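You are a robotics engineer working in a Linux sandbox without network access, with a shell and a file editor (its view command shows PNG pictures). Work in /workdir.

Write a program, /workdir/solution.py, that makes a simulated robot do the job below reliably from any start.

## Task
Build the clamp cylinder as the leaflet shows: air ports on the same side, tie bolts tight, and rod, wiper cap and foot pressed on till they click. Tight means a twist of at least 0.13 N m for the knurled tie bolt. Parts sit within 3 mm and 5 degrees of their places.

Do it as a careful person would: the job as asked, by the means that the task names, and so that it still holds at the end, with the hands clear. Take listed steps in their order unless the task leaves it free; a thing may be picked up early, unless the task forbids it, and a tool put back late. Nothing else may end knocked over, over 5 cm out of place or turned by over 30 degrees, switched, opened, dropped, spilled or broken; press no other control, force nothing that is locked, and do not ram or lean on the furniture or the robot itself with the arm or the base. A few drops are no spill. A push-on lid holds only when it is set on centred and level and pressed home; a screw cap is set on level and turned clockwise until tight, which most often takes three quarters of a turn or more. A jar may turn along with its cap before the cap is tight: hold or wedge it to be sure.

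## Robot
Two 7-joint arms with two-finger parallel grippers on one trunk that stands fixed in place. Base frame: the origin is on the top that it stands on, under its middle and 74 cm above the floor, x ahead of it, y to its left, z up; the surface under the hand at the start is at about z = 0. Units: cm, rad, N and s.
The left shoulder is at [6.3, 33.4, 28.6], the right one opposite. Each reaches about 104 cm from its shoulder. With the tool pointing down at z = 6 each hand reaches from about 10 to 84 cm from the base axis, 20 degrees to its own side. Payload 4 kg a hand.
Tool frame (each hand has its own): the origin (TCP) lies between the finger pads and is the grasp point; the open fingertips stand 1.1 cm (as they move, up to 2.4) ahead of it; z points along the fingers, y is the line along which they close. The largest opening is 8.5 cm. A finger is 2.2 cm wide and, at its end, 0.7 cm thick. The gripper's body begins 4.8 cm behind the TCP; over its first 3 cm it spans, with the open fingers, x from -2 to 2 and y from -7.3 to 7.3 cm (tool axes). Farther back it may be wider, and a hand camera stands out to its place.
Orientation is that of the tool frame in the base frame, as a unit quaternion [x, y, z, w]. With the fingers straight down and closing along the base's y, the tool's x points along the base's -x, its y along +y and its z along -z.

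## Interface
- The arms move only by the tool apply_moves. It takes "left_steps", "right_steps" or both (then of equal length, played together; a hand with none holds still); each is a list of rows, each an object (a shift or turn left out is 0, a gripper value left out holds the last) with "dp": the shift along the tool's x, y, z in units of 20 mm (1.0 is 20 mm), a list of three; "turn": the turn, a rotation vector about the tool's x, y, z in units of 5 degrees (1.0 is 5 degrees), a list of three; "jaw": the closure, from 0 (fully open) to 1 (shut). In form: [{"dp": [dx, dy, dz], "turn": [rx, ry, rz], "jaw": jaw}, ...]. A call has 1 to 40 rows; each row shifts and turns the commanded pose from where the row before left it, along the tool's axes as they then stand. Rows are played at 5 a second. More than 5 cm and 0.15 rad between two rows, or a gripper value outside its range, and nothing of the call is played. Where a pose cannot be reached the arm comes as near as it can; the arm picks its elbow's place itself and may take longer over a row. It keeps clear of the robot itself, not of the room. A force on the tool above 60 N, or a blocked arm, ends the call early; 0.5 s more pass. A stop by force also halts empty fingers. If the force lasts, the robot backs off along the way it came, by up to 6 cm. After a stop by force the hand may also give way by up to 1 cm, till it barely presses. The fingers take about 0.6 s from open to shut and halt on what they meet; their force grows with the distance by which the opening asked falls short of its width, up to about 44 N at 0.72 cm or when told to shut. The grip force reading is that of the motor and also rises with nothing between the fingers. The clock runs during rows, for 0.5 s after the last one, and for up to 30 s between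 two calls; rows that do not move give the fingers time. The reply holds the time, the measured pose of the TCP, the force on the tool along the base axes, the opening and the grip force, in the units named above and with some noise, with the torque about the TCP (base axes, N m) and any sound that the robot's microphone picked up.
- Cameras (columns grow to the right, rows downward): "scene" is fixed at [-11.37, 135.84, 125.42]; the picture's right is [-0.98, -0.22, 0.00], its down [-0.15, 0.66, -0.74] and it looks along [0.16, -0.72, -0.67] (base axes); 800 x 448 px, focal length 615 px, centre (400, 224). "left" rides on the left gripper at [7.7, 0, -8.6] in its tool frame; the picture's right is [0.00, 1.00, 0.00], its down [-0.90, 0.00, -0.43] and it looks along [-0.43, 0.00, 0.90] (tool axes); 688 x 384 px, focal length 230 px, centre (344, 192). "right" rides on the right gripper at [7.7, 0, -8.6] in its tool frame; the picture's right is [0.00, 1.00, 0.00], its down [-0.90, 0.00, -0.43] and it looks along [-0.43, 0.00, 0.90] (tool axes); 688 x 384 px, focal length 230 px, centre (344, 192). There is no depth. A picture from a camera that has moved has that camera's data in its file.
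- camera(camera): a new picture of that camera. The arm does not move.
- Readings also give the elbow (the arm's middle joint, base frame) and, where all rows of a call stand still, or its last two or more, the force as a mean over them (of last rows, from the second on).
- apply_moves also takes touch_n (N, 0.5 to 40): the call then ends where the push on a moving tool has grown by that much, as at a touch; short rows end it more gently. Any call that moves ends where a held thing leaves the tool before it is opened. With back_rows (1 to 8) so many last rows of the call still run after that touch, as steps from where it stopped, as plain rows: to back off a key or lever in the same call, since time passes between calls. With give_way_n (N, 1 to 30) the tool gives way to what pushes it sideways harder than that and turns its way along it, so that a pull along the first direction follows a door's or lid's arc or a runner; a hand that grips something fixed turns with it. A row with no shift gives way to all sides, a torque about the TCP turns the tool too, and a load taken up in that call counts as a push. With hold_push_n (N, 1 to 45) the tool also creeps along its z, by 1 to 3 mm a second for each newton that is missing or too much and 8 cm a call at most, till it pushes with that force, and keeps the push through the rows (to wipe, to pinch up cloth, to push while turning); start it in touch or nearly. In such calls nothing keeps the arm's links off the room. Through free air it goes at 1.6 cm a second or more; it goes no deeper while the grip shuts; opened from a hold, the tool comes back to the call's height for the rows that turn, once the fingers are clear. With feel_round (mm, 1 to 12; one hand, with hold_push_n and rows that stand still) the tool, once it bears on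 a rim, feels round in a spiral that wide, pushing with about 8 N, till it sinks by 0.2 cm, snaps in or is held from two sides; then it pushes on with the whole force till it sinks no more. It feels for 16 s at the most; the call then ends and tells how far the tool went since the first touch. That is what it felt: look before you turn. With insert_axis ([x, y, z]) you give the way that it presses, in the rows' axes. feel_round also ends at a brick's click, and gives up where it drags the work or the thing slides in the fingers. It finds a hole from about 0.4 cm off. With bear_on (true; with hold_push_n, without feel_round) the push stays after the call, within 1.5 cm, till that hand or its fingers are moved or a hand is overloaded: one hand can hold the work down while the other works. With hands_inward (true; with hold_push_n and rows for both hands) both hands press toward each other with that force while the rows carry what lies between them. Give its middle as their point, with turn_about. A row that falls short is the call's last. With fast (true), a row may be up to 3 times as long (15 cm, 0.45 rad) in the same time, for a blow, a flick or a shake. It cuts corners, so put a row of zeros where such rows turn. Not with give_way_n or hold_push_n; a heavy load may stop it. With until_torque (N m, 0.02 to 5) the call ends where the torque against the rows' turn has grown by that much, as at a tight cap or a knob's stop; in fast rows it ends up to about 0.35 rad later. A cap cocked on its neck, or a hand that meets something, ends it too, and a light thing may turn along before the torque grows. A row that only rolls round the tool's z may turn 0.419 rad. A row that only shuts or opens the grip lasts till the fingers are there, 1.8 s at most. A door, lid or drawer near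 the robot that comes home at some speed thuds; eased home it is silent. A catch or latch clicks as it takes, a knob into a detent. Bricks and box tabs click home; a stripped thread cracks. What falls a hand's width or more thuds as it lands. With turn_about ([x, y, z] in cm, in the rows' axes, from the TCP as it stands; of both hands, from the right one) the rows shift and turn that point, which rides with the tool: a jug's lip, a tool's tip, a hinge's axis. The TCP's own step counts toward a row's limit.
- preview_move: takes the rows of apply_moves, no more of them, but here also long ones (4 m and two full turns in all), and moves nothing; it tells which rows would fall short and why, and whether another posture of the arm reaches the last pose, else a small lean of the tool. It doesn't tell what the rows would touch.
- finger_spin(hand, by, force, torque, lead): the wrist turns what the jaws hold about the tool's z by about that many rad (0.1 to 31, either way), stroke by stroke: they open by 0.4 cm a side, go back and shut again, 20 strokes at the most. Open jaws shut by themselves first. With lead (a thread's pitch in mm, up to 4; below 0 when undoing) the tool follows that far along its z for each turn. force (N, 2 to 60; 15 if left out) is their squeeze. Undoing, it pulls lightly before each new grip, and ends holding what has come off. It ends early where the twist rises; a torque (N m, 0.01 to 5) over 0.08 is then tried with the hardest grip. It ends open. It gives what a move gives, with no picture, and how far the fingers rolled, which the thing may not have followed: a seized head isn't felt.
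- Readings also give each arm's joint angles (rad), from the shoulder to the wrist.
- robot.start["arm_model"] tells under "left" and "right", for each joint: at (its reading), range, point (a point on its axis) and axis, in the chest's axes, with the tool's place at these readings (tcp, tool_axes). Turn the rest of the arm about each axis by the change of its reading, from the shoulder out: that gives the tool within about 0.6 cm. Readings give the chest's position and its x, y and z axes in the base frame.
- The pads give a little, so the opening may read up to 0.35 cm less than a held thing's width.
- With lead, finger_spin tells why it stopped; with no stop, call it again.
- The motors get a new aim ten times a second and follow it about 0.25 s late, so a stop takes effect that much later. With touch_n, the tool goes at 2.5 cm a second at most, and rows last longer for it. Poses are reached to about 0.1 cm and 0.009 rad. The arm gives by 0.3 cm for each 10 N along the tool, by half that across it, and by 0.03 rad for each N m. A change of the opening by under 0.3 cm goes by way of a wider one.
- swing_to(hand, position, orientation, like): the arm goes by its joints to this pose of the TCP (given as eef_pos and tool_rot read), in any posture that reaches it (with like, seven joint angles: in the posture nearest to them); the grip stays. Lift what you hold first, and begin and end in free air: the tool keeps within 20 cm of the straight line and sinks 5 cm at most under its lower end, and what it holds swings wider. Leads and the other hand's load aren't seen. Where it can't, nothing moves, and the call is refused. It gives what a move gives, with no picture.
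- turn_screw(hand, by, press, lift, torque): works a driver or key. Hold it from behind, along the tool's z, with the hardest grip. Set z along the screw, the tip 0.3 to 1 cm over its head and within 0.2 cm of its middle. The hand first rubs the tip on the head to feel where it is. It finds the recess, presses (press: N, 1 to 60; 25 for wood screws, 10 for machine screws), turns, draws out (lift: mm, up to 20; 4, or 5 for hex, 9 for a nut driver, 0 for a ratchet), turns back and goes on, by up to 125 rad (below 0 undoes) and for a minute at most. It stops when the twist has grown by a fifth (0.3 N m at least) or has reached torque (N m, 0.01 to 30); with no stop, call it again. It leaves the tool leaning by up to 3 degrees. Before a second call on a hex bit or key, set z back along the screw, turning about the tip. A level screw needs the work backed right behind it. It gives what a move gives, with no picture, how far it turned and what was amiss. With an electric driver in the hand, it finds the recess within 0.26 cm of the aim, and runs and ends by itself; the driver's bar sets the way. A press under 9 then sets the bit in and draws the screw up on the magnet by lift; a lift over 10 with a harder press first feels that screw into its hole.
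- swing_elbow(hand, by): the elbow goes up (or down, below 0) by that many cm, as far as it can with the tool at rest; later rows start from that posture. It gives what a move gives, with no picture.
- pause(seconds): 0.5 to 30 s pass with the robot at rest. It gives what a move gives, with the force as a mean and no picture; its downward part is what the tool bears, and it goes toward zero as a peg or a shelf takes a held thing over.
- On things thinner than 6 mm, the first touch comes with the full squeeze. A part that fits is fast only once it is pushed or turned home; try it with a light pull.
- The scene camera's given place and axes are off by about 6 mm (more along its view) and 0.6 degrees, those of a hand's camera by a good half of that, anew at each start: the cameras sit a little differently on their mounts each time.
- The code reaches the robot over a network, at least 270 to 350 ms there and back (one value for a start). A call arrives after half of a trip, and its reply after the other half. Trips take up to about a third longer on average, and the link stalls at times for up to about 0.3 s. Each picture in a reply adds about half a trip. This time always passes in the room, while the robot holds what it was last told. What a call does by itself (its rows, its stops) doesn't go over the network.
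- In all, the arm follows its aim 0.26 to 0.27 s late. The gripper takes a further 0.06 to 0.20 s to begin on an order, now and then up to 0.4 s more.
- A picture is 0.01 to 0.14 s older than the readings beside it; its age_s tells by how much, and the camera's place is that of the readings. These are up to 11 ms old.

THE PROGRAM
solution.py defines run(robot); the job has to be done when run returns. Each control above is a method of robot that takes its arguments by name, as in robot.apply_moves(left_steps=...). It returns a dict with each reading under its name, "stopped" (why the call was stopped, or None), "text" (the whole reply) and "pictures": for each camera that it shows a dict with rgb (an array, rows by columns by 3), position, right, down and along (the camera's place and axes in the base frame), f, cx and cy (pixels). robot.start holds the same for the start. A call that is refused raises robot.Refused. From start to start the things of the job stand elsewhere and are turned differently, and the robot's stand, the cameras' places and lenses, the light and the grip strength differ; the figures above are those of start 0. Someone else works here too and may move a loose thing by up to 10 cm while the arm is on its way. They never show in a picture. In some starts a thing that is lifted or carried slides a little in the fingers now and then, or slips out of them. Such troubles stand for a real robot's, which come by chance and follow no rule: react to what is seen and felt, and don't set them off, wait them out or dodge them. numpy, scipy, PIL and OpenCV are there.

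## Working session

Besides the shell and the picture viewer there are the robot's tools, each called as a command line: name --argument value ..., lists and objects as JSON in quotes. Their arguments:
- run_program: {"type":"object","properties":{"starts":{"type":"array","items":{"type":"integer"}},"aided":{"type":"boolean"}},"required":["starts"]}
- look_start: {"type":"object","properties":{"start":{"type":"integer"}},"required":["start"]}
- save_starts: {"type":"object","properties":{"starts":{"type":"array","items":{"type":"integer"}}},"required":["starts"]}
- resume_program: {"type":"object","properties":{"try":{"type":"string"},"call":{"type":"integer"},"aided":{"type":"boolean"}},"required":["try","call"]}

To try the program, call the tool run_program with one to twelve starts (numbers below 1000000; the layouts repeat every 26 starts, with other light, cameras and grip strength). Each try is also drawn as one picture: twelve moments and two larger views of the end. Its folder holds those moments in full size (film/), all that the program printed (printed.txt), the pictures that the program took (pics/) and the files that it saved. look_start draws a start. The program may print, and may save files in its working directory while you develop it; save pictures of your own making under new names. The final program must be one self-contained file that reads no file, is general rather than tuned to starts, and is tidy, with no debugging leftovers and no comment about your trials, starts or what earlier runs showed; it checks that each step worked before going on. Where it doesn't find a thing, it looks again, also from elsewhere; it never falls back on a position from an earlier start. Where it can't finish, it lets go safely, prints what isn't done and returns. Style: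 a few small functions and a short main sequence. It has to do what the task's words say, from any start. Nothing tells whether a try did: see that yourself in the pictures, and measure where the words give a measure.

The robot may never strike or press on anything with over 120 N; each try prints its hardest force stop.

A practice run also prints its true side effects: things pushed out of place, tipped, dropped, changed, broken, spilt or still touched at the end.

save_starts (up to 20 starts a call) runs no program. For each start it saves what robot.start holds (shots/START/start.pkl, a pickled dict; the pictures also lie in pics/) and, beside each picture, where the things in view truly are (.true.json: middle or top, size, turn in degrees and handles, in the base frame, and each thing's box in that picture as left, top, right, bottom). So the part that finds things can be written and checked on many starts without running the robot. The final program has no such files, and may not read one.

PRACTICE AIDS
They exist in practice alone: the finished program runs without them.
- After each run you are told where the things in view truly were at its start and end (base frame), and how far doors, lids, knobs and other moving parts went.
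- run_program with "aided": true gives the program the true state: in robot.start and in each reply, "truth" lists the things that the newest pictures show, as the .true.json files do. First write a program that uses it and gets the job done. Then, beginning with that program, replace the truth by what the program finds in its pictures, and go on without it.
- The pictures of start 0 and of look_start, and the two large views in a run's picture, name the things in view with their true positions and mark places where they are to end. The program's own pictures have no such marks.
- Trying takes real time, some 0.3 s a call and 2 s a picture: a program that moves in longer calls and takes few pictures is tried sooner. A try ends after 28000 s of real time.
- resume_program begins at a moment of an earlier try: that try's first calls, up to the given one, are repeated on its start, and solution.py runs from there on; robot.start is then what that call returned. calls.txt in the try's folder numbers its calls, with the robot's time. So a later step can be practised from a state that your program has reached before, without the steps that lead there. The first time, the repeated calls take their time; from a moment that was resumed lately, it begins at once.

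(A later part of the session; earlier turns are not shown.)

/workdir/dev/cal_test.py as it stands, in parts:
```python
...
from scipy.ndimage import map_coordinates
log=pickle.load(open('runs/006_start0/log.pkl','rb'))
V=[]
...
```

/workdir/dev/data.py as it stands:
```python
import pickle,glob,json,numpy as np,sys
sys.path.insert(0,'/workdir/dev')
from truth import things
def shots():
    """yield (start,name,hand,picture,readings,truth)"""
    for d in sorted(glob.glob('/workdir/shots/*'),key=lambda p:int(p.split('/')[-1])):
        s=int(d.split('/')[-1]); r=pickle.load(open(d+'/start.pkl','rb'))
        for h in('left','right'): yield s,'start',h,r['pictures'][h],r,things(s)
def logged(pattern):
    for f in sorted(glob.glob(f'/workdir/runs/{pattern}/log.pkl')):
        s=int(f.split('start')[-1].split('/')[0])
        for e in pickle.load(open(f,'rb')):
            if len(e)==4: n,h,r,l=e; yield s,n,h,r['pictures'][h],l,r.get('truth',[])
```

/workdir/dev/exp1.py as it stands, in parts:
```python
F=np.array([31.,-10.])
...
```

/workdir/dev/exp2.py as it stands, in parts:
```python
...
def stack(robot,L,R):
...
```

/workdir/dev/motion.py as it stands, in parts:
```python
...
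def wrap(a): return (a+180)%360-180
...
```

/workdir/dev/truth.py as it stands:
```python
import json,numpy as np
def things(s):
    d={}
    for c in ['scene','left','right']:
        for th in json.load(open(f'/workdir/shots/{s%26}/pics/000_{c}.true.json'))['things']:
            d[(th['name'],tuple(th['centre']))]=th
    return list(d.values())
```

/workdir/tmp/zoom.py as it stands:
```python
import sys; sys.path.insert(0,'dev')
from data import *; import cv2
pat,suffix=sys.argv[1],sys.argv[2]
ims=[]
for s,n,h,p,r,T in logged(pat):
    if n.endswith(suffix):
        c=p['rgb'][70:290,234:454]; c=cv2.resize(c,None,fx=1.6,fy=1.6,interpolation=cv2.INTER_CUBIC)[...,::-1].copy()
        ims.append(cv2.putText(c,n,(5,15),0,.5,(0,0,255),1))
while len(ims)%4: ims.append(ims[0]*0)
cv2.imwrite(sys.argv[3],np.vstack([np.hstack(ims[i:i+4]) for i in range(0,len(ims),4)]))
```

run_program --starts '[16,42]' --aided true

```text
start 16: the program ran to its end; ended at 147 s after 82 calls; force stops 0; side effects: none; picture: runs/013_start16/film.png
truly, at the start (base frame, cm): yellow buffer middle [43.3, -7.6, 0.5], turned -174.0 degrees; yellow buffer middle [53.8, 21.9, 0.5], turned 79.0 degrees; piston middle [37.0, -23.5, 4.8], turned -90.0 degrees; blue piston seal middle [15.7, -11.0, 0.4], turned 29.0 degrees; black guide ring middle [35.7, 14.7, 0.4], turned -96.0 degrees; piston plate middle [11.5, 22.4, 0.4], turned -95.0 degrees; cylinder barrel middle [14.0, 11.0, 5.0], turned -32.0 degrees; front end cap middle [36.6, 29.6, 2.0], turned 73.0 degrees; bronze bush middle [24.6, 5.0, 1.6], turned 80.0 degrees; dust boot middle [21.5, -23.0, 1.0], turned 175.0 degrees; piston rod middle [37.0, -30.3, 10.2], turned -90.0 degrees; red wiper cap middle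 [29.1, -21.7, 1.0], turned 141.0 degrees; clamp foot middle [35.5, -58.8, 1.4], turned 121.0 degrees; knurled tie bolt middle [37.0, -35.5, 7.7], turned -90.0 degrees; knurled tie bolt middle [37.0, -40.3, 7.7], turned -90.0 degrees; knurled tie bolt middle [37.0, -45.1, 7.7], turned -90.0 degrees
truly, at the end (base frame, cm): yellow buffer middle [43.3, -7.6, 0.5], turned -174.0 degrees; yellow buffer middle [53.8, 21.9, 0.5], turned 79.0 degrees; piston middle [37.0, -23.5, 4.8], turned -90.0 degrees; blue piston seal middle [15.7, -11.0, 0.4], turned 29.0 degrees; black guide ring middle [35.7, 14.7, 0.4], turned -96.0 degrees; cylinder barrel middle [14.0, 11.0, 5.0], turned -32.0 degrees; front end cap middle [36.6, 29.6, 2.0], turned 73.0 degrees; bronze bush middle [24.6, 5.0, 1.6], turned 80.0 degrees; dust boot middle [21.5, -23.0, 1.0], turned 175.0 degrees; piston rod middle [37.0, -30.3, 10.2], turned -90.0 degrees; red wiper cap middle [29.1, -21.7, 1.0], turned 141.0 degrees; clamp foot middle [35.5, -58.8, 1.4], turned 121.0 degrees; knurled tie bolt middle [37.0, -35.5, 7.7], turned -90.0 degrees; knurled tie bolt middle [37.0, -40.3, 7.7], turned -90.0 degrees; knurled tie bolt middle [37.0, -45.1, 7.7], turned -90.0 degrees; knurled tie bolt middle [37.0, -49.9, 7.7], turned -90.0 degrees
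still  -0.10  0.12  0.26 |  -0.10  0.12  0.25 |  -0.10  0.12  0.25 |
updown  -0.01 -0.13  0.04 |  -0.02  0.00 -0.01 |   0.11 -0.15  0.02 |   0.08 -0.05 -0.03 |   0.05 -0.05  0.11 |
descend   0.09 -0.07  0.05 |   0.10 -0.07  0.02 |  -0.02 -0.05 -0.05 |  -0.01 -0.02  0.01 |   0.00 -0.03 -0.06 |   0.13 -0.03 -0.11 |
x+   0.08 -0.04 -0.08 |   0.01 -0.04 -0.09 |   0.02  0.03  0.06 |  -0.05  0.03  0.04 |   0.05  0.01  0.06 |  -0.02  0.01  0.06 |
x-   0.04  0.01  0.06 |   0.10  0.01  0.06 |   0.16  0.01  0.06 |   0.13 -0.05 -0.06 |   0.02 -0.01 -0.06 |   0.08 -0.02 -0.06 |
descend   0.02 -0.06  0.04 |   0.10 -0.14  0.02 |   0.06 -0.11 -0.04 |
y+   0.09  0.00 -0.05 |   0.08 -0.06 -0.05 |   0.08 -0.12 -0.05 |   0.09 -0.08 -0.05 |   0.02 -0.03 -0.04 |   0.03 -0.10 -0.04 |
y-  -0.06 -0.10  0.06 |   0.00 -0.14  0.05 |   0.10 -0.01 -0.04 |   0.06 -0.12  0.07 |   0.12 -0.13  0.03 |   0.12 -0.07  0.03 |
descend   0.01 -0.08 -0.02 |   0.03 -0.04 -0.09 |   0.08 -0.06  0.02 |
diag  -0.03 -0.03 -0.03 |   0.09 -0.19 -0.07 |   0.02  0.00 -0.01 |   0.03 -0.13  0.04 |  -0.04 -0.06 -0.17 |
descend   0.05 -0.12 -0.04 |   0.08 -0.08  0.03 |   0.05 -0.09 -0.02 |
diag   0.07 -0.01  0.04 |   0.27 -0.05  0.03 |   0.12 -0.01 -0.08 |   0.08 -0.13 -0.04 |  -0.03 -0.16  0.03 |
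descend  -0.03 -0.06 -0.08 |  -0.00 -0.05  0.00 |   0.07 -0.12  0.01 |
shake   0.13 -0.02 -0.07 |   0.11 -0.06 -0.07 |  -0.00 -0.08  0.02 |  -0.01 -0.12 -0.07 |  -0.04 -0.05 -0.01 |
descend  -0.01 -0.05  0.04 |   0.05 -0.06 -0.03 |  -0.01 -0.12 -0.01 |

start 42: the program ran to its end; ended at 145 s after 82 calls; force stops 0; side effects: none; picture: runs/013_start42/film.png
truly, at the start (base frame, cm): yellow buffer middle [43.3, -7.6, 0.5], turned -174.0 degrees; yellow buffer middle [53.8, 21.9, 0.5], turned 79.0 degrees; piston middle [37.0, -23.5, 4.8], turned -90.0 degrees; blue piston seal middle [15.7, -11.0, 0.4], turned 29.0 degrees; black guide ring middle [35.7, 14.7, 0.4], turned -96.0 degrees; piston plate middle [11.5, 22.4, 0.4], turned -95.0 degrees; cylinder barrel middle [14.0, 11.0, 5.0], turned -32.0 degrees; front end cap middle [36.6, 29.6, 2.0], turned 73.0 degrees; bronze bush middle [24.6, 4.9, 1.6], turned 80.0 degrees; dust boot middle [21.5, -23.0, 1.0], turned 175.0 degrees; piston rod middle [37.0, -30.3, 10.2], turned -90.0 degrees; red wiper cap middle [29.1, -21.8, 1.0], turned 141.0 degrees; clamp foot middle [35.5, -58.8, 1.4], turned 121.0 degrees; knurled tie bolt middle [37.0, -35.5, 7.7], turned -90.0 degrees; knurled tie bolt middle [37.0, -40.3, 7.7], turned -90.0 degrees; knurled tie bolt middle [37.0, -45.1, 7.7], turned -90.0 degrees
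truly, at the end (base frame, cm): yellow buffer middle [43.3, -7.6, 0.5], turned -174.0 degrees; yellow buffer middle [53.8, 21.9, 0.5], turned 79.0 degrees; piston middle [37.0, -23.5, 4.8], turned -90.0 degrees; blue piston seal middle [15.7, -11.0, 0.4], turned 29.0 degrees; black guide ring middle [35.7, 14.7, 0.4], turned -96.0 degrees; piston plate middle [11.5, 22.4, 0.4], turned -95.0 degrees; cylinder barrel middle [14.0, 11.0, 5.0], turned -32.0 degrees; front end cap middle [36.6, 29.6, 2.0], turned 73.0 degrees; bronze bush middle [24.6, 4.9, 1.6], turned 80.0 degrees; dust boot middle [21.5, -23.0, 1.0], turned 175.0 degrees; piston rod middle [37.0, -30.3, 10.2], turned -90.0 degrees; red wiper cap middle [29.1, -21.8, 1.0], turned 141.0 degrees; clamp foot middle [35.5, -58.8, 1.4], turned 121.0 degrees; knurled tie bolt middle [37.0, -35.5, 7.7], turned -90.0 degrees; knurled tie bolt middle [37.0, -40.3, 7.7], turned -90.0 degrees; knurled tie bolt middle [37.0, -45.1, 7.7], turned -90.0 degrees
still   0.01 -0.07  0.21 |   0.01 -0.07  0.21 |   0.01 -0.07  0.21 |
updown  -0.01  0.02  0.15 |   0.08 -0.01  0.15 |   0.06 -0.01  0.17 |   0.05 -0.01  0.11 |   0.06 -0.01  0.11 |
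descend   0.04 -0.01  0.17 |   0.05  0.02  0.14 |   0.09 -0.01  0.09 |   0.12 -0.02  0.15 |   0.01  0.04  0.10 |   0.04 -0.07  0.18 |
x+  -0.02 -0.06  0.19 |   0.04 -0.08  0.09 |   0.06 -0.01  0.12 |   0.02 -0.03  0.12 |  -0.04 -0.03  0.12 |   0.02 -0.03  0.09 |
x-   0.07 -0.03  0.09 |   0.14 -0.03  0.09 |   0.07 -0.03  0.10 |   0.03  0.06  0.11 |   0.10  0.05  0.12 |   0.07  0.07  0.09 |
descend   0.07 -0.03  0.14 |   0.00  0.00  0.06 |   0.03 -0.01  0.13 |
y+   0.04 -0.07  0.15 |   0.08 -0.00  0.15 |   0.08 -0.07  0.14 |   0.12 -0.04  0.16 |   0.01 -0.06  0.14 |   0.06 -0.03  0.15 |
y-   0.02 -0.04  0.13 |   0.02  0.02  0.14 |  -0.02 -0.04  0.10 |   0.09  0.01  0.13 |   0.06 -0.03  0.08 |   0.06  0.04  0.09 |
descend   0.05 -0.10  0.15 |   0.06 -0.03  0.16 |   0.05  0.01  0.10 |
diag   0.06 -0.02  0.11 |   0.03 -0.06  0.15 |   0.05 -0.07  0.14 |   0.05 -0.06  0.12 |   0.00 -0.04  0.08 |
descend   0.05 -0.01  0.15 |   0.08 -0.04  0.08 |   0.09 -0.03  0.08 |
diag   0.10 -0.05  0.15 |   0.09 -0.01  0.08 |   0.05 -0.06  0.10 |   0.02 -0.01  0.14 |   0.08 -0.06  0.12 |
descend  -0.02 -0.04  0.14 |   0.02 -0.02  0.08 |   0.06  0.00  0.15 |
shake  -0.00 -0.08  0.12 |   0.03 -0.06  0.13 |   0.01 -0.05  0.13 |   0.03 -0.03  0.23 |   0.01 -0.08  0.15 |
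descend   0.04 -0.07  0.14 |   0.04 -0.05  0.09 |   0.08 -0.04  0.16 |
```

```bash
cd /workdir
python3 tmp/zoom.py '013_start42' hover tmp/a.png
cat > tmp/z2.py <<'EOF'
import sys; sys.path.insert(0,'dev')
from data import *; import cv2
ims=[]
for pat in('013_start42','013_start16'):
  for s,n,h,p,r,T in logged(pat):
    t=[t for t in T if n.split('_')[0] in t['name']][0]
    A=np.array([p['right'],p['down'],p['along']]); q=A@(np.array(t['centre'])-p['position']); u=q[:2]/q[2]*p['f']+[344,192]; w=2.6/q[2]*p['f']
    ims.append(cv2.warpAffine(p['rgb'],np.float32([[w/110,0,u[0]-w],[0,w/110,u[1]-w]]),(220,220),flags=cv2.WARP_INVERSE_MAP|cv2.INTER_CUBIC))
cv2.imwrite('tmp/a.png',np.vstack([np.hstack(ims[:6]),np.hstack(ims[6:])])[...,::-1])
EOF
python3 tmp/z2.py; ls runs/003_start2/pics runs/004_start2/pics
```

```text
runs/003_start2/pics:
000_left.json
000_left.png
000_right.json
000_right.png
000_scene.json
000_scene.png

runs/004_start2/pics:
000_left.json
000_left.png
000_right.json
000_right.png
000_scene.json
000_scene.png
003_left.json
003_left.png
006_left.json
006_left.png
008_left.json
008_left.png
010_left.json
010_left.png
013_left.json
013_left.png
015_left.json
015_left.png
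017_left.json
017_left.png
020_left.json
020_left.png
022_left.json
022_left.png
024_left.json
024_left.png
```

View /workdir/tmp/a.png

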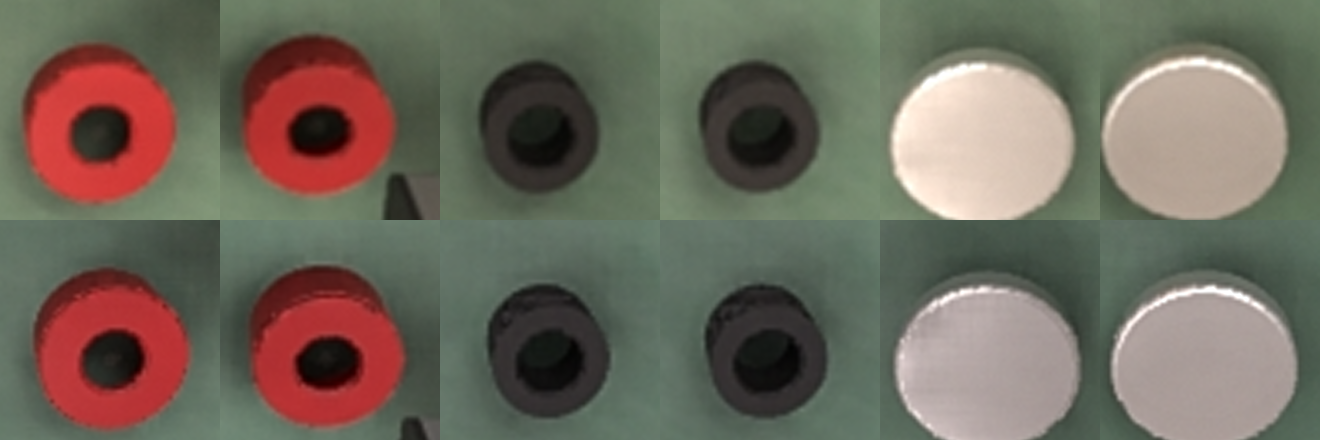

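```bash
mkdir -p /workdir/src && cd /workdir && cat > src/a_head.py <<'EOF'
"""Assembles the clamp cylinder with two arms and their hand cameras. Lengths in cm, angles in degrees."""
from dataclasses import dataclass

import cv2
import numpy as np
from scipy import ndimage
from scipy.optimize import least_squares
from scipy.spatial.transform import Rotation as Rot

UP = np.array([0.0, 0.0, 1.0])


class Setback(Exception):
    """A step did not work as planned; it may be tried again."""


def wrap(angle):
    return (angle + 180) % 360 - 180


def heading(angle):
    return np.array([np.cos(np.radians(angle)), np.sin(np.radians(angle)), 0.0])


def about(axis, angle):
    return Rot.from_euler(axis, angle, degrees=True)


def at_height(point, z):
    return np.array([point[0], point[1], z], float)


def apart(a, b):
    return np.hypot(a[0] - b[0], a[1] - b[1])


EOF
cat > src/c_view.py <<'EOF'
# ---------------------------------------------------------------- pictures

# Colours relative to the mat: the range of log(red/green), of log(blue/green) and of log(brightness).
COLOURS = {
    'mat': ((-.06, .07), (-.04, .04), (-1.0, .5)),
    'yellow': ((.24, .5), (-1.3, -.42), (-.5, .6)),
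    'blue': ((-.55, -.1), (.4, .85), (-.5, .4)),
    'red': ((.75, 1.6), (-.1, .3), (-.9, .4)),
    'metal': ((.18, .29), (.07, .18), (.1, 1.3)),
    'black': ((.15, .28), (.06, .18), (-1.6, -.28)),
    'bronze': ((.24, .38), (-.3, -.07), (-.35, .8)),
    'olive': ((.18, .38), (-.28, -.08), (-1.6, .5)),
    'wood': ((.37, .52), (-.28, -.07), (-.4, .4)),
}
COLOUR_SLACK = np.array([.05, .05, .12], np.float32)
FINGER_ROW = 228
CELL = .4
GRID = np.stack(np.meshgrid(np.arange(-14, 72, CELL), np.arange(-80, 80, CELL), indexing='ij'), -1)


class View:
    """A picture from a hand camera, with the pose of the hand."""

    def __init__(self, arm, picture):
        self.arm, self.pos, self.rot = arm, arm.pos, arm.rot
        self.focal, self.centre = picture['f'], np.array([picture['cx'], picture['cy']]) - .5
        self.rgb = rgb = np.asarray(picture['rgb'], np.float32)
        green = (rgb[..., 1] > 1.1 * rgb[..., 0]) & (rgb[..., 1] > 1.05 * rgb[..., 2]) & (rgb[..., 1] > 40)
        log = np.log(rgb + 8) - np.log(np.median(rgb[green] if green.any() else rgb[0], 0) + 8)
        self.tint = np.dstack([log[..., 0] - log[..., 1], log[..., 2] - log[..., 1], log.mean(2)])
        self.masks = {}

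    @property
    def eye(self):
        return self.pos + self.rot.apply(self.arm.mount[3:])

    def project(self, points, mount=None):
        mount = self.arm.mount if mount is None else mount
        axes = (self.rot * Rot.from_rotvec(mount[:3])).as_matrix()
        local = (points - self.pos - self.rot.apply(mount[3:])) @ axes
        return local[..., :2] / np.maximum(local[..., 2:], .1) * self.focal + self.centre

    def mask(self, colours):
        """How well each pixel has one of the named colours, from 0 to 1."""
        for name in set(colours.split()) - set(self.masks):
            low, high = np.array(COLOURS[name], np.float32).T
            excess = (self.tint - np.clip(self.tint, low, high)) / COLOUR_SLACK
            self.masks[name] = np.exp(-.5 * (excess ** 2).sum(2))
        return np.max([self.masks[name] for name in colours.split()], 0)

    def plan(self, colours, z):
        """The colour mask as seen from above at height z, on the grid of the bench."""
        pixels = self.project(np.dstack([GRID, np.full(GRID.shape[:2], z)]))
        return sample(self.mask(colours)[:FINGER_ROW], pixels)


def sample(image, pixels):
    return cv2.remap(image, np.clip(pixels, -9, 9999).astype(np.float32), None, cv2.INTER_LINEAR)


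def likeness(view, marks):
    """For each place on the bench, how well the picture shows these rings of colour round it."""
    steps = np.arange(-16, 17) * CELL
    radius = np.hypot(steps, steps[:, None])
    score = 1.0
    for colours, z, inner, outer, share in marks:
        ring = ((radius >= inner) & (radius <= outer)).astype(np.float32)
        score = score * np.clip(cv2.filter2D(view.plan(colours, z), -1, ring / ring.sum()) / share, 0, 1.1)
    return score


def peaks(score, least):
    """The local maxima of a score over the bench, as (score, place), best first."""
    score = ndimage.gaussian_filter(score, 1)
    cells = np.argwhere((score == ndimage.maximum_filter(score, 7)) & (score > least))
    return sorted(((score[i, j], GRID[i, j]) for i, j in cells), key=lambda peak: -peak[0])


# ---------------------------------------------------------------- edge fitting
# An outline is an array (n, 2, 3): points on edges, each with a second point a little farther along its edge.

def circle(radius, z, centre=(0, 0)):
    count = int(np.clip(radius * 24, 14, 48))
    turn = np.linspace(0, 2 * np.pi, count, endpoint=False)[:, None] + [0, .01]
    return np.stack([centre[0] + radius * np.cos(turn), centre[1] + radius * np.sin(turn), 0 * turn + z], -1)


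def rectangle(half_x, half_y, z):
    run = np.linspace(-.85, .85, 14)[:, None] + [0, .001]
    one = np.ones_like(run)
    sides = [(one, run), (-one, run), (run, one), (run, -one)]
    return np.vstack([np.stack([x * half_x, y * half_y, one * z], -1) for x, y in sides])


def corner_circles(radius, z, half_x, half_y):
    return np.vstack([circle(radius, z, (x, y)) for x in (-half_x, half_x) for y in (-half_y, half_y)])


def unhidden(outline, tubes, eye):
    """The part of an outline that is not hidden from the eye by tubes (inner, outer, bottom, top)."""
    ray = eye - outline[:, 0]
    ray /= np.linalg.norm(ray, axis=1, keepdims=True)
    path = outline[:, :1] + ray[:, None] * np.geomspace(.1, 16, 60)[:, None]
    r, z = np.hypot(path[..., 0], path[..., 1]), path[..., 2]
    hidden = np.any([(r >= inner) & (r < outer) & (z > bottom) & (z < top) for inner, outer, bottom, top in tubes], (0, 2))
    return outline[~hidden]


def normals(pixels):
    along = pixels[..., 1, :] - pixels[..., 0, :]
    return along[..., ::-1] * [-1, 1] / np.linalg.norm(along, axis=-1, keepdims=True)


def contrast(view, points, across):
    """The step in colour across an edge at these pixels, from 0 to 1."""
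    step = sample(view.rgb, points + .7 * across) - sample(view.rgb, points - .7 * across)
    step = np.linalg.norm(step, axis=-1)
    inside = (points > 1).all(-1) & (points < np.array(view.rgb.shape[1::-1]) - 2).all(-1)
    return inside * step / (step + 35)


def match(view, outlines):
    """For each of several outlines (m, n, 2, 3), how well it lies on the edges of the picture."""
    pixels = view.project(outlines)
    return contrast(view, pixels[:, :, 0], normals(pixels)).mean(1)


def snap(view, pixels, reach):
    """For each point of a projected outline, the best edge near it: its place, normal and weight."""
    across, steps = normals(pixels), np.arange(-reach, reach + .01, .2)
    strength = contrast(view, pixels[:, :1] + across[:, None] * steps[:, None], across[:, None])
    strength = ndimage.gaussian_filter1d(strength, 1.5, mode='nearest')
    best = (strength * (1 - .25 * (steps / reach) ** 2)).argmax(1)
    weight = strength[np.arange(len(best)), best] * (best > 0) * (best < len(steps) - 1)
    return pixels[:, 0] + across * steps[best, None], across, weight


def fit_edges(views, draw, guess, spread, reaches=(2.5, 1.6, 1.6)):
    """The parameters near the guess for which the outlines that draw(parameters) projects lie on the edges."""
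    guess = found = np.array(guess, float)
    for reach in reaches:
        edges = [snap(view, pixels, reach) for view, pixels in zip(views, draw(found))]

        def misfit(values):
            gaps = [((pixels[:, 0] - place) * across).sum(1) * weight
                    for pixels, (place, across, weight) in zip(draw(values), edges)]
            return np.concatenate(gaps + [.2 * (values - guess) / spread])

        found = least_squares(misfit, found, loss='cauchy', f_scale=reach / 7, x_scale=spread).x
    return found


def placed(outline, rot, pos):
    return outline @ rot.as_matrix().T + pos


def seek(view, outline, span, step=.08):
    """The level shift, up to span, that best puts an outline on the edges of the picture."""
    steps = np.arange(-span, span + .001, step)
    shifts = np.stack(np.meshgrid(steps, steps, [0]), -1).reshape(-1, 3)
    return shifts[match(view, outline + shifts[:, None, None]).argmax()]


EOF
cat > dev/off.py <<'EOF'
"""offline helpers: exec the src files, fake arms"""
import sys,glob,pickle,numpy as np; sys.path.insert(0,'/workdir/dev')
np.set_printoptions(suppress=True,precision=2,linewidth=170)
from data import *
for _f in sorted(glob.glob('/workdir/src/*.py')): exec(compile(open(_f).read(),_f,'exec'))
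NOM=np.r_[Rot.from_matrix(np.array([[0,1,0],[-.9023,0,-.4311],[-.4311,0,.9023]]).T).as_rotvec(),7.7,0,-8.6]
class FA:
    def __init__(s,h): s.side=h; s.mount=NOM.copy()
def mkview(arms,h,p,l):
    a=arms[h]; a.pos=np.array(l[h+'_eef_pos']); a.rot=Rot.from_quat(l[h+'_tool_rot']); a.gap=l[h+'_finger_gap']; return View(a,p)
def load(run):
    arms={h:FA(h) for h in('left','right')}
    return arms,[(n,mkview(arms,h,p,l),T) for s,n,h,p,l,T in logged(run)]
def draw_on(view,outlines,size=3.2,px=260,centre=None):
    o=np.vstack(outlines); c=o[:,0].mean(0) if centre is None else centre
    u=view.project(c); w=size*view.focal/np.linalg.norm(c-view.eye); k=2*w/px
    im=cv2.warpAffine(view.rgb,np.float32([[k,0,u[0]-w],[0,k,u[1]-w]]),(px,px),flags=cv2.WARP_INVERSE_MAP|cv2.INTER_CUBIC).clip(0,255).astype(np.uint8)[...,::-1].copy()
    for j,o in enumerate(outlines):
        for q in (view.project(o[:,0])-u+w)/k: cv2.circle(im,(int(round(q[0])),int(round(q[1]))),1,((255,0,255),(0,0,255),(255,255,0))[j%3],-1)
    return im
def sheet(ims,n,path):
    ims=list(ims)
    while len(ims)%n: ims.append(ims[0]*0)
    cv2.imwrite(path,np.vstack([np.hstack(ims[i:i+n]) for i in range(0,len(ims),n)]))
def fixture_truth(s): return np.array([*[t['centre'][:2] for t in things(s) if t['name']=='piston'][0],0])+[-6,13.5,0]
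EOF
cat > tmp/t1.py <<'EOF'
exec(open('dev/off.py').read())
import time
FIX=np.vstack([rectangle(3.5,3.5,2.6),rectangle(6,6.6,.7),corner_circles(.565,.92,5.1,5.7)])
def calibrate(views,centre,yaw,outline=FIX):
    arms=list({v.arm:0 for v in views})
    def draw(x):
        o=placed(outline,about('z',x[2]),[x[0],x[1],0])
        return [v.project(o,x[3+6*arms.index(v.arm):][:6]) for v in views]
    x=fit_edges(views,draw,np.r_[centre[:2],yaw,np.ravel([a.mount for a in arms])],np.array([1,1,3]+[.01,.01,.01,.4,.4,.6]*len(arms)),(8,6,5,4,3,2,1.6,1.6))
    for i,a in enumerate(arms): a.mount=x[3+6*i:][:6]
    return x
M={}
for run in ['006_start0','008_start16','008_start42','008_start68','012_start15','012_start19','012_start24']:
    arms,V=load(run); s=int(run.split('start')[1]); F=fixture_truth(s)
    vs=[v for n,v,T in V if n=='cal' or s==0]
    t=time.time(); x=calibrate(vs,F+[.3,-.3,0],1)
    print(run,len(vs),x[:3]-[*F[:2],0],*[(a.mount-NOM)*[100,100,100,1,1,1] for a in arms.values()],np.mean([match(v,placed(FIX,about('z',x[2]),[x[0],x[1],0])[None]) for v in vs]).round(2),round(time.time()-t,1))
    M[s]={h:a.mount for h,a in arms.items()}
pickle.dump(M,open('tmp/mounts.pkl','wb'))
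EOF
python3 tmp/t1.py
```

```text
006_start0 19 [-0.01 -0.   -0.07] [ 0.52  0.18  0.4  -0.11 -0.41  0.47] [ 0.46 -0.28  0.04 -0.46 -0.04  0.71] 0.75 2.4
008_start16 6 [-0.01  0.01 -4.47] [ 1.5  -1.26  7.62 -0.03  0.49 -0.57] [ 0.72 -1.42  7.48  0.37  0.58 -0.04] 0.75 1.0
008_start42 6 [ 0.01 -0.    0.  ] [ 0.3  -0.12  0.25 -0.55  0.23  0.99] [ 0.53  0.11  0.17  0.23  0.23 -0.34] 0.77 1.1
008_start68 6 [ 0.06 -0.02 -9.36] [ 2.49 -2.54 16.16 -0.21  1.26 -0.2 ] [ 2.34 -3.73 15.51 -0.06  1.54  0.05] 0.79 1.7
012_start15 3 [-0.03  0.02  0.28] [0. 0. 0. 0. 0. 0.] [-0.48 -0.03 -0.07  0.07  0.14 -0.21] 0.69 0.4
012_start19 3 [-0.01 -0.01 -0.64] [0. 0. 0. 0. 0. 0.] [-0.06  0.1   0.64 -0.31 -0.24  0.33] 0.7 0.4
012_start24 3 [-0.02  0.04 -0.26] [0. 0. 0. 0. 0. 0.] [ 0.54 -0.25  0.76 -0.03  0.25 -0.19] 0.77 0.4
```

```bash
cd /workdir && python3 - <<'EOF'
s=open('src/c_view.py').read()
a=s.index('def fit_edges'); b=s.index('def placed')
s=s[:a]+'''def fit_edges(views, draw, guess, spread, reaches=(2.5, 1.6, 1.6)):
    """The parameters, about spread from the guess, for which the outlines that draw projects lie on edges."""
    offset = np.zeros(len(guess))
    for reach in reaches:
        edges = [snap(view, pixels, reach) for view, pixels in zip(views, draw(guess + offset * spread))]
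        place, across, weight = (np.concatenate(column) for column in zip(*edges))

        def misfit(trial):
            return ((np.vstack(draw(guess + trial * spread))[:, 0] - place) * across).sum(1)

        start = misfit(offset)
        slope = np.stack([(misfit(offset + step) - start) * 100 for step in np.eye(len(guess)) / 100], 1)
        change, scale = 0 * offset, reach
        for _ in range(8):
            trust = slope.T * weight ** 2 / (1 + ((start + slope @ change) / scale) ** 2)
            change = -np.linalg.solve(trust @ slope + .5 * np.eye(len(guess)), trust @ start + .5 * offset)
            scale = max(scale / 2, reach / 5)
        offset += change
    return guess + offset * spread


'''+s[b:]
open('src/c_view.py','w').write(s)
h=open('src/a_head.py').read().replace('from scipy.optimize import least_squares\n',''); open('src/a_head.py','w').write(h)
t=open('tmp/t1.py').read().replace('[1,1,3]','[1,1,.01 if len(views)<10 else 3]').replace('F+[.3,-.3,0],1','F+[.3,-.3,0],0'); open('tmp/t1.py','w').write(t)
EOF
python3 tmp/t1.py
cat > tmp/t2.py <<'EOF'
exec(open('dev/off.py').read())
M=pickle.load(open('tmp/mounts.pkl','rb'))
TOP={'yellow buffer':[1.0,0],'piston':[7.2,4.8,4.0],'blue piston seal':[.8,0],'black guide ring':[.8],'piston plate':[.8],'piston rod':[17.85,16.5,4.4],'cylinder barrel':[10],'front end cap':[3.9,2.4,2.0],'bronze bush':[3.2],'knurled tie bolt':[15.4],'red wiper cap':[1.9],'dust boot':[2.0],'clamp foot':[2.7]}
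import collections; D=collections.defaultdict(list)
for run in ['008_start16','008_start42','008_start68','013_start16','013_start42','012_start68']:
    arms,V=load(run); s=int(run.split('start')[1])
    for h in arms: arms[h].mount=M[s][h]
    for n,v,T in V:
        if n.endswith('_hover'):
            t=min([t for t in T if n[:-6] in t['name']],key=lambda t:apart(t['centre'],v.pos)); D[t['name']].append((v,t))
ims=[]
for k,L in D.items():
    if k=='front end cap': continue
    rs=np.arange(.3,3.1,.025); zs=np.arange(L[0][1]['foot_top_z'][0]-.3,L[0][1]['foot_top_z'][1]+.3,.025) if L[0][1]['foot_top_z'][1]<8 else np.arange(-3,.4,.025)+L[0][1]['foot_top_z'][1]
    S=np.zeros((len(zs),len(rs)))
    tt=np.linspace(0,2*np.pi,40,endpoint=False)[:,None]+[0,.01]
    for v,t in L:
        for i,z in enumerate(zs):
            o=np.stack([rs[:,None,None]*np.cos(tt),rs[:,None,None]*np.sin(tt),z+0*rs[:,None,None]*tt],-1)+[*t['centre'][:2],0]
            S[i]+=match(v,o)/len(L)
    pk=np.argwhere((S==ndimage.maximum_filter(S,9))&(S>.36))
    print(k,len(L),L[0][1]['foot_top_z'],[(round(float(rs[j]),2),round(float(zs[i]),2),round(float(S[i,j]),2)) for i,j in sorted(pk,key=lambda p:-S[tuple(p)])[:7]])
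EOF
python3 tmp/t2.py
```

```text
006_start0 19 [-0.01 -0.   -0.07] [ 0.52  0.17  0.39 -0.11 -0.41  0.47] [ 0.45 -0.28  0.03 -0.46 -0.04  0.71] 0.75 0.7
008_start16 6 [-0.01  0.01 -0.  ] [ 0.34  0.52 -0.01 -0.01 -0.14 -0.56] [ 0.18  0.09 -0.15  0.36  0.04 -0.06] 0.75 0.2
008_start42 6 [ 0.01 -0.    0.  ] [ 0.27 -0.12  0.26 -0.54  0.23  0.99] [ 0.47  0.11  0.17  0.24  0.22 -0.34] 0.77 0.2
008_start68 6 [ 0.02  0.   -0.  ] [ 0.31  0.46  0.1  -0.05  0.08 -0.17] [ 0.28  0.02 -0.46  0.08  0.25  0.03] 0.79 0.2
012_start15 3 [-0.03  0.02  0.  ] [0. 0. 0. 0. 0. 0.] [-0.43 -0.14  0.38  0.08  0.18 -0.2 ] 0.69 0.1
012_start19 3 [-0.01 -0.01 -0.  ] [0. 0. 0. 0. 0. 0.] [-0.14  0.22 -0.45 -0.3  -0.29  0.34] 0.7 0.1
012_start24 3 [-0.02  0.04  0.  ] [0. 0. 0. 0. 0. 0.] [ 0.41 -0.15  0.31 -0.02  0.2  -0.19] 0.77 0.1
yellow buffer 7 [0.0, 1.0] [(0.75, 0.9, 0.69), (1.8, 0.95, 0.69), (0.6, 0.53, 0.55), (1.35, -0.2, 0.38)]
piston 4 [2.4, 7.2] [(0.53, 7.17, 0.65), (2.43, 4.85, 0.61), (0.6, 7.35, 0.6), (0.38, 6.82, 0.47), (1.18, 7.15, 0.47), (0.43, 5.6, 0.44), (0.9, 6.52, 0.42)]
blue piston seal 4 [0.0, 0.8] [(1.25, 0.75, 0.61), (2.45, 0.78, 0.53), (1.15, 0.43, 0.5)]
black guide ring 4 [0.0, 0.8] [(2.35, 0.88, 0.51), (2.45, 0.68, 0.51), (1.23, 0.83, 0.44), (1.13, 0.48, 0.42)]
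piston plate 4 [0.0, 0.8] [(1.3, 0.9, 0.82), (2.35, 0.9, 0.8), (0.98, -0.02, 0.41)]
piston rod 4 [2.6, 17.9] [(0.43, 17.8, 0.64), (0.48, 16.65, 0.58), (0.55, 16.47, 0.58), (0.5, 16.3, 0.57), (0.78, 17.25, 0.45)]
cylinder barrel 3 [0.0, 10.0] [(2.58, 10.07, 0.78), (2.6, 10.27, 0.73), (2.78, 10.05, 0.72), (2.7, 9.72, 0.69)]
bronze bush 3 [0.0, 3.2] [(0.75, 3.25, 0.71), (1.28, 3.28, 0.63), (1.05, 2.7, 0.58), (0.35, 1.18, 0.51), (0.9, 2.35, 0.49), (0.83, 2.2, 0.48), (0.93, 0.1, 0.39)]
knurled tie bolt 3 [0.0, 15.4] [(0.85, 15.32, 0.53)]
red wiper cap 4 [0.0, 1.9] [(0.73, 1.8, 0.68), (1.7, 1.85, 0.57), (1.65, -0.05, 0.43)]
dust boot 4 [0.0, 2.0] [(1.35, 2.05, 0.48), (1.35, 0.3, 0.47), (0.78, 1.95, 0.46), (1.53, 1.5, 0.42)]
clamp foot 4 [0.0, 2.7] [(2.05, 2.68, 0.72)]
```

```bash
cd /workdir && cat > tmp/t3.py <<'EOF'
exec(open('dev/off.py').read())
M=pickle.load(open('tmp/mounts.pkl','rb'))
L=[];ims=[]
for run in ['008_start16','008_start42','008_start68']:
    arms,V=load(run); s=int(run.split('start')[1])
    for h in arms: arms[h].mount=M[s][h]
    for n,v,T in V:
        if n=='cylinder barrel_held': print([t['foot_top_z'] for t in T if t['name']=='yellow buffer'])
        if n in('front end cap_hover','front end cap_after','bronze bush_after'):
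            t=[t for t in T if t['name']=='front end cap'][0]
            c=np.array([*t['centre'][:2],t['foot_top_z'][0]])-.57*heading(t['yaw']-90)
            def draw(x): return [v.project(placed(np.vstack([rectangle(3.5,3.5,x[3]),corner_circles(x[4],x[3],2.75,2.75)]),about('z',x[2]),[x[0],x[1],c[2]]))]
            x=fit_edges([v],draw,np.r_[c[:2],t['yaw']-90,2.4,.45],np.array([.2,.2,2,.2,.1]))
            print(n,x-np.r_[c[:2],t['yaw']-90,0,0]); R=about('z',x[2]); p=[x[0],x[1],c[2]]
            ims.append(draw_on(v,[placed(np.vstack([rectangle(3.5,3.5,x[3]),corner_circles(x[4],x[3],2.75,2.75)]),R,p)[::2],placed(np.vstack([circle(1,3.9),circle(1.7,3.3),circle(.3,1.3,(4.6,0))]),R,p)[::2]],5.5,400))
sheet(ims,3,'tmp/a.png')
EOF
python3 tmp/t3.py
```

```text
[[2.6, 3.6], [7.3, 8.3]]
front end cap_hover [-0.03 -0.   -0.24  2.21  0.4 ]
front end cap_after [ 0.04 -0.    0.42  2.32  0.41]
bronze bush_after [0.03 0.01 0.37 2.27 0.42]
[[2.6, 3.6], [7.3, 8.3]]
front end cap_hover [-0.04 -0.02 -0.38  2.18  0.46]
front end cap_after [0.09 0.02 0.1  2.32 0.44]
bronze bush_after [0.07 0.02 0.07 2.32 0.4 ]
[[2.6, 3.6], [7.3, 8.3]]
front end cap_hover [-0.05  0.04 -0.48  2.17  0.42]
front end cap_after [-0.05 -0.05  0.03  2.26  0.41]
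bronze bush_after [-0.02  0.05  0.09  2.17  0.42]
```

View /workdir/tmp/a.png

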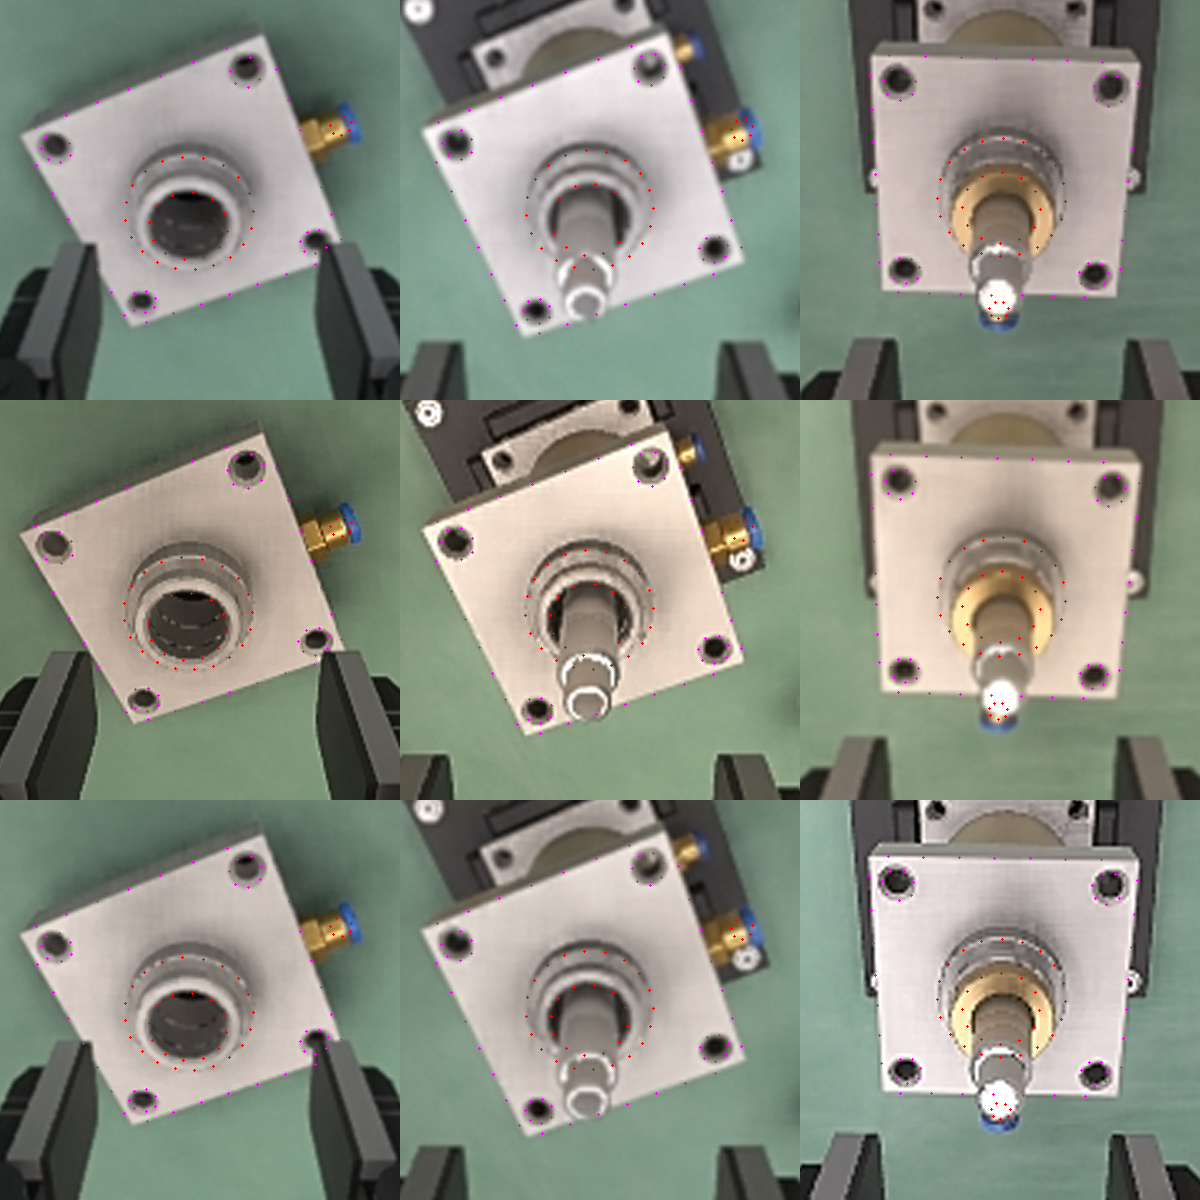

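```bash
cd /workdir && cat > src/b_parts.py <<'EOF'
# ---------------------------------------------------------------- the parts

@dataclass(frozen=True)
class Kind:
    """A kind of part. Heights are counted from its bottom."""
    name: str
    tubes: tuple            # its shape as tubes: inner radius, outer radius, bottom, top
    marks: tuple            # rings of colour seen from above: colours, height, inner radius, outer radius, share
    width: float            # where it is gripped
    tips: float             # height of the fingertips in that grip
    racked: float = None    # height at which it waits in the rack

    @property
    def radius(self):
        return 5.1 if self is FRONT_CAP else max(tube[1] for tube in self.tubes)

    @property
    def height(self):
        return max(tube[3] for tube in self.tubes)

    @property
    def rest(self):
        return self.racked or 0.0


def ring_kind(name, colour, inner, outer, height, tips):
    marks = [(colour, height, inner + .2, outer - .1, .8), ('mat', height, outer + .4, outer + 1, .6)]
    if inner > 1:
        marks.append(('mat', height / 2, 0, .6, .5))
    return Kind(name, ((inner, outer, 0, height),), tuple(marks), 2 * outer, tips)


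BUFFER = ring_kind('yellow buffer', 'yellow', .78, 1.8, .97, .3)
SEAL = ring_kind('blue piston seal', 'blue', 1.26, 2.47, .8, .12)
GUIDE_RING = ring_kind('black guide ring', 'black', 1.26, 2.4, .8, .12)
PLATE = ring_kind('piston plate', 'metal', 1.27, 2.43, .8, .12)
WIPER = ring_kind('red wiper cap', 'red', .76, 1.7, 1.85, .6)
BOOT = Kind('dust boot', ((.78, 1.35, 0, 2.0),),
            (('black', 2.0, 0, 1.25, .85), ('black', 1.0, 0, 1.1, .85), ('mat', 1.5, 2.0, 2.6, .8)), 2.7, .5)
PISTON = Kind('piston', ((0, .65, 0, 1.6), (0, 2.43, 1.6, 2.4), (.53, 1.2, 2.4, 4.8)),
              (('metal', 2.4, 1.2, 2.2, .8), ('mat wood', 2.4, 2.9, 3.5, .6)), 2.4, 2.9, racked=2.4)
ROD = Kind('piston rod', ((0, .45, 0, 1.4), (0, 1.5, 1.4, 1.8), (0, .7, 1.8, 13.85), (0, .45, 13.85, 15.22)),
           (('metal', 1.8, .8, 1.4, .6), ('metal', 15.0, 0, .5, .6), ('wood', 1.4, 1.9, 2.4, .6)), 1.4, 11.8, racked=2.6)
BARREL = Kind('cylinder barrel', ((2.56, 2.8, 0, 10.03),),
              (('olive', 10, 0, 2.7, .8), ('olive', 3, 0, 2.4, .8), ('mat', 10, 3.4, 4, .5)), 5.6, 8.5)
FRONT_CAP = Kind('front end cap', ((1.0, 1.35, 2.2, 3.9),),
                 (('metal', 2.2, 2.2, 3.3, .8), ('mat', 2.2, 5.2, 5.8, .6)), 3.4, 2.5)
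BUSH = Kind('bronze bush', ((.76, .95, 0, 2.4), (.76, 1.3, 2.4, 3.22)),
            (('bronze', 3.2, .7, 1.2, .7), ('mat', 3.2, 1.8, 2.4, .7)), 2.6, 2.3)
BOLT = Kind('knurled tie bolt', ((0, .3, 0, 12.5), (0, .87, 12.5, 15.36)),
            (('metal', 15.4, 0, .7, .8), ('mat wood', 15.4, 1.3, 1.8, .6)), 1.8, 13.7, racked=0.0)
FOOT = Kind('clamp foot', ((0, .8, 0, 2.0), (0, 2.07, 2.0, 2.68)),
            (('metal', 2.7, 0, .9, .85), ('metal', 2.7, .9, 1.9, .85), ('mat', 2.7, 2.6, 3.2, .7)), 4.2, 1.5)
KIT = {BUFFER: 2, PISTON: 1, SEAL: 1, GUIDE_RING: 1, PLATE: 1, ROD: 1, BARREL: 1, FRONT_CAP: 1, BUSH: 1, BOLT: 4,
       WIPER: 1, BOOT: 1, FOOT: 1}
FIXTURE_MARKS = (('metal', 2.6, 2.2, 3.3, .8), ('black', 1.5, 5.0, 5.8, .7))
HOLE_PITCH = 2.75


@dataclass(eq=False)
class Part:
    """A part and the place of the middle of its bottom; port is the way that its air port faces."""
    kind: Kind
    pos: np.ndarray
    port: float = 0.0


EOF
cat > tmp/t4.py <<'EOF'
exec(open('dev/off.py').read())
import time
M=pickle.load(open('tmp/mounts.pkl','rb'))
def agreed(views,marks):
    s=np.sort([likeness(v,marks) for v in views],0); return s[-2:].mean(0)*1 if len(views)<2 else np.sqrt(s[-1]*s[-2])
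for s in (1,4,9,12,15,19,21,24):
    arms,V=load(f'012_start{s}')
    for h in arms: arms[h].mount=M.get(s,{}).get(h,NOM)
    vs=[v for n,v,T in V if n in('survey0','survey1','survey3','rack')]; T=things(s); T+=[t for n,v,TT in V for t in TT if not any(apart(t['centre'],u['centre'])<.5 for u in T)]
    t0=time.time(); out=[]
    F=fixture_truth(s); pk=peaks(agreed(vs,FIXTURE_MARKS),.1); out.append('fix %.2f(%.1f)/%.2f'%(pk[0][0],apart(pk[0][1],F),pk[1][0] if len(pk)>1 else 0))
    for k in KIT:
        pk=peaks(agreed(vs,[(c,z+k.rest,*r) for c,z,*r in k.marks]),.05); tr=[t['centre'] for t in T if t['name']==k.name]
        good=[p[0] for p in pk if any(apart(p[1],c)<1.2 for c in tr)]; bad=[p for p in pk if not any(apart(p[1],c)<1.2 for c in tr)]
        what=min(T,key=lambda t:apart(t['centre'],bad[0][1])) if bad else None
        out.append('%s %s/%.2f%s'%(k.name.split()[-1][:4],','.join('%.2f'%g for g in good),bad[0][0] if bad else 0,'' if not bad or bad[0][0]<.4 else '['+(what['name'].split()[-1][:4] if apart(what['centre'],bad[0][1])<4 else str(np.round(bad[0][1])))+']'))
    print(s,len(vs),round(time.time()-t0,1),' '.join(out))
EOF
python3 tmp/t4.py
```

```text
1 6 3.4 fix 1.20(0.3)/0.23 buff 1.07,0.99/0.05 pist 1.16/0.93[foot] seal 0.96/0.33 ring 1.05/0.55[[38.  5.]] plat /0.52[[27. 69.]] rod 1.00/0.12 barr 1.32/0.51[bolt] cap 0.21/0.83[[31.  7.]] bush 0.78/0.59[barr] bolt 1.04,1.02,1.02/1.01[[ 38. -35.]] cap /0.36 boot 0.76/0.58[[28.  0.]] foot 1.20/0.61[[48. 29.]]
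4 3 1.7 fix 1.15(1.0)/0.18 buff /0.00 pist 1.14/0.69[[50. 38.]] seal 0.95/0.38 ring /0.50[[28. 27.]] plat /0.47[[46. 16.]] rod /0.12 barr 1.04/0.11 cap 1.19/0.75[[51. 36.]] bush 0.86/0.60[barr] bolt /0.68[[40.  9.]] cap /0.19 boot 0.36/0.58[[26. 25.]] foot /0.69[cap]
9 6 3.5 fix 1.20(0.3)/0.19 buff 0.99/0.00 pist 1.15/0.88[foot] seal 1.14/0.37 ring 1.20/0.53[[38.  8.]] plat 1.14/0.53[[38. 70.]] rod 0.89/0.17 barr 1.01/0.41[[ 40. -33.]] cap 0.78/0.86[[30.  5.]] bush 0.13/0.60[barr] bolt 1.06,1.05,1.02/1.03[[ 37. -36.]] cap 1.04/0.00 boot 0.88/0.57[[27. -0.]] foot 1.24/0.77[[ 50. -18.]]
12 6 3.9 fix 1.08(0.2)/0.30 buff 1.01,1.00/0.00 pist 1.17/0.90[foot] seal 1.17/0.40[seal] ring /0.51[[32. 16.]] plat /0.56[[28. 78.]] rod /0.13 barr 1.28/0.34 cap 1.19/0.87[[ 44. -12.]] bush /0.60[barr] bolt 0.38,0.38,0.34,0.30/0.69[[36.  6.]] cap 0.74/0.00 boot 0.84/0.57[[31. 11.]] foot 1.25/0.70[[ 42. -13.]]
15 9 5.5 fix 1.20(0.2)/0.33 buff 1.06,0.95/0.05 pist 1.17/0.82[foot] seal 1.10/0.41[seal] ring 1.09/0.54[[32. -5.]] plat 1.21/0.56[[ 28. -69.]] rod 0.90/0.36 barr 1.26/0.35 cap 1.20/0.87[[ 50. -18.]] bush 0.54/0.61[barr] bolt 1.03,1.02,1.01/1.04[[ 32. -45.]] cap 1.11/0.00 boot 0.29/0.61[[31. -1.]] foot 1.26/0.74[[ 48. -19.]]
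19 9 5.3 fix 1.20(0.2)/0.33 buff 1.04/0.00 pist 1.18/0.91[foot] seal 1.15/0.41[seal] ring 1.08/0.57[ring] plat 1.24/0.58[[ 29. -69.]] rod 0.91/0.31 barr /0.31 cap 0.80/0.93[[ 43. -14.]] bush 1.02/0.57[barr] bolt 1.07,1.02,0.95/1.03[[ 32. -45.]] cap 1.12/0.00 boot 0.64/0.59[[31. -9.]] foot 1.21/0.78[[ 42. -16.]]
21 6 3.3 fix 1.13(0.2)/0.20 buff 1.03/0.07 pist 1.18/0.70[plat] seal 0.65/0.39 ring 1.12/0.52[[32. 18.]] plat 1.13/0.53[[40. -7.]] rod /0.21 barr /0.50[[ 34. -24.]] cap 1.18/0.83[[31. 80.]] bush 0.97/0.60[[ 29. -26.]] bolt 0.58,0.56,0.52/0.66[[48. 27.]] cap 1.09/0.00 boot 0.64/0.58[[31. 19.]] foot 0.26/0.68[[42. -8.]]
24 9 4.7 fix 1.20(0.4)/0.19 buff 1.09,1.01/0.08 pist 1.15/0.88[[ 47. -17.]] seal 0.86/0.40 ring 1.18/0.53[[29.  7.]] plat 0.94/0.56[[ 29. -64.]] rod 1.03/0.32 barr 1.31/0.41[bolt] cap /0.97[[ 48. -16.]] bush 1.03/0.62[barr] bolt 1.00,0.99,0.98/1.01[[ 37. -40.]] cap /0.00 boot 0.99/0.60[[28. -6.]] foot 1.00/0.83[[ 47. -17.]]
```

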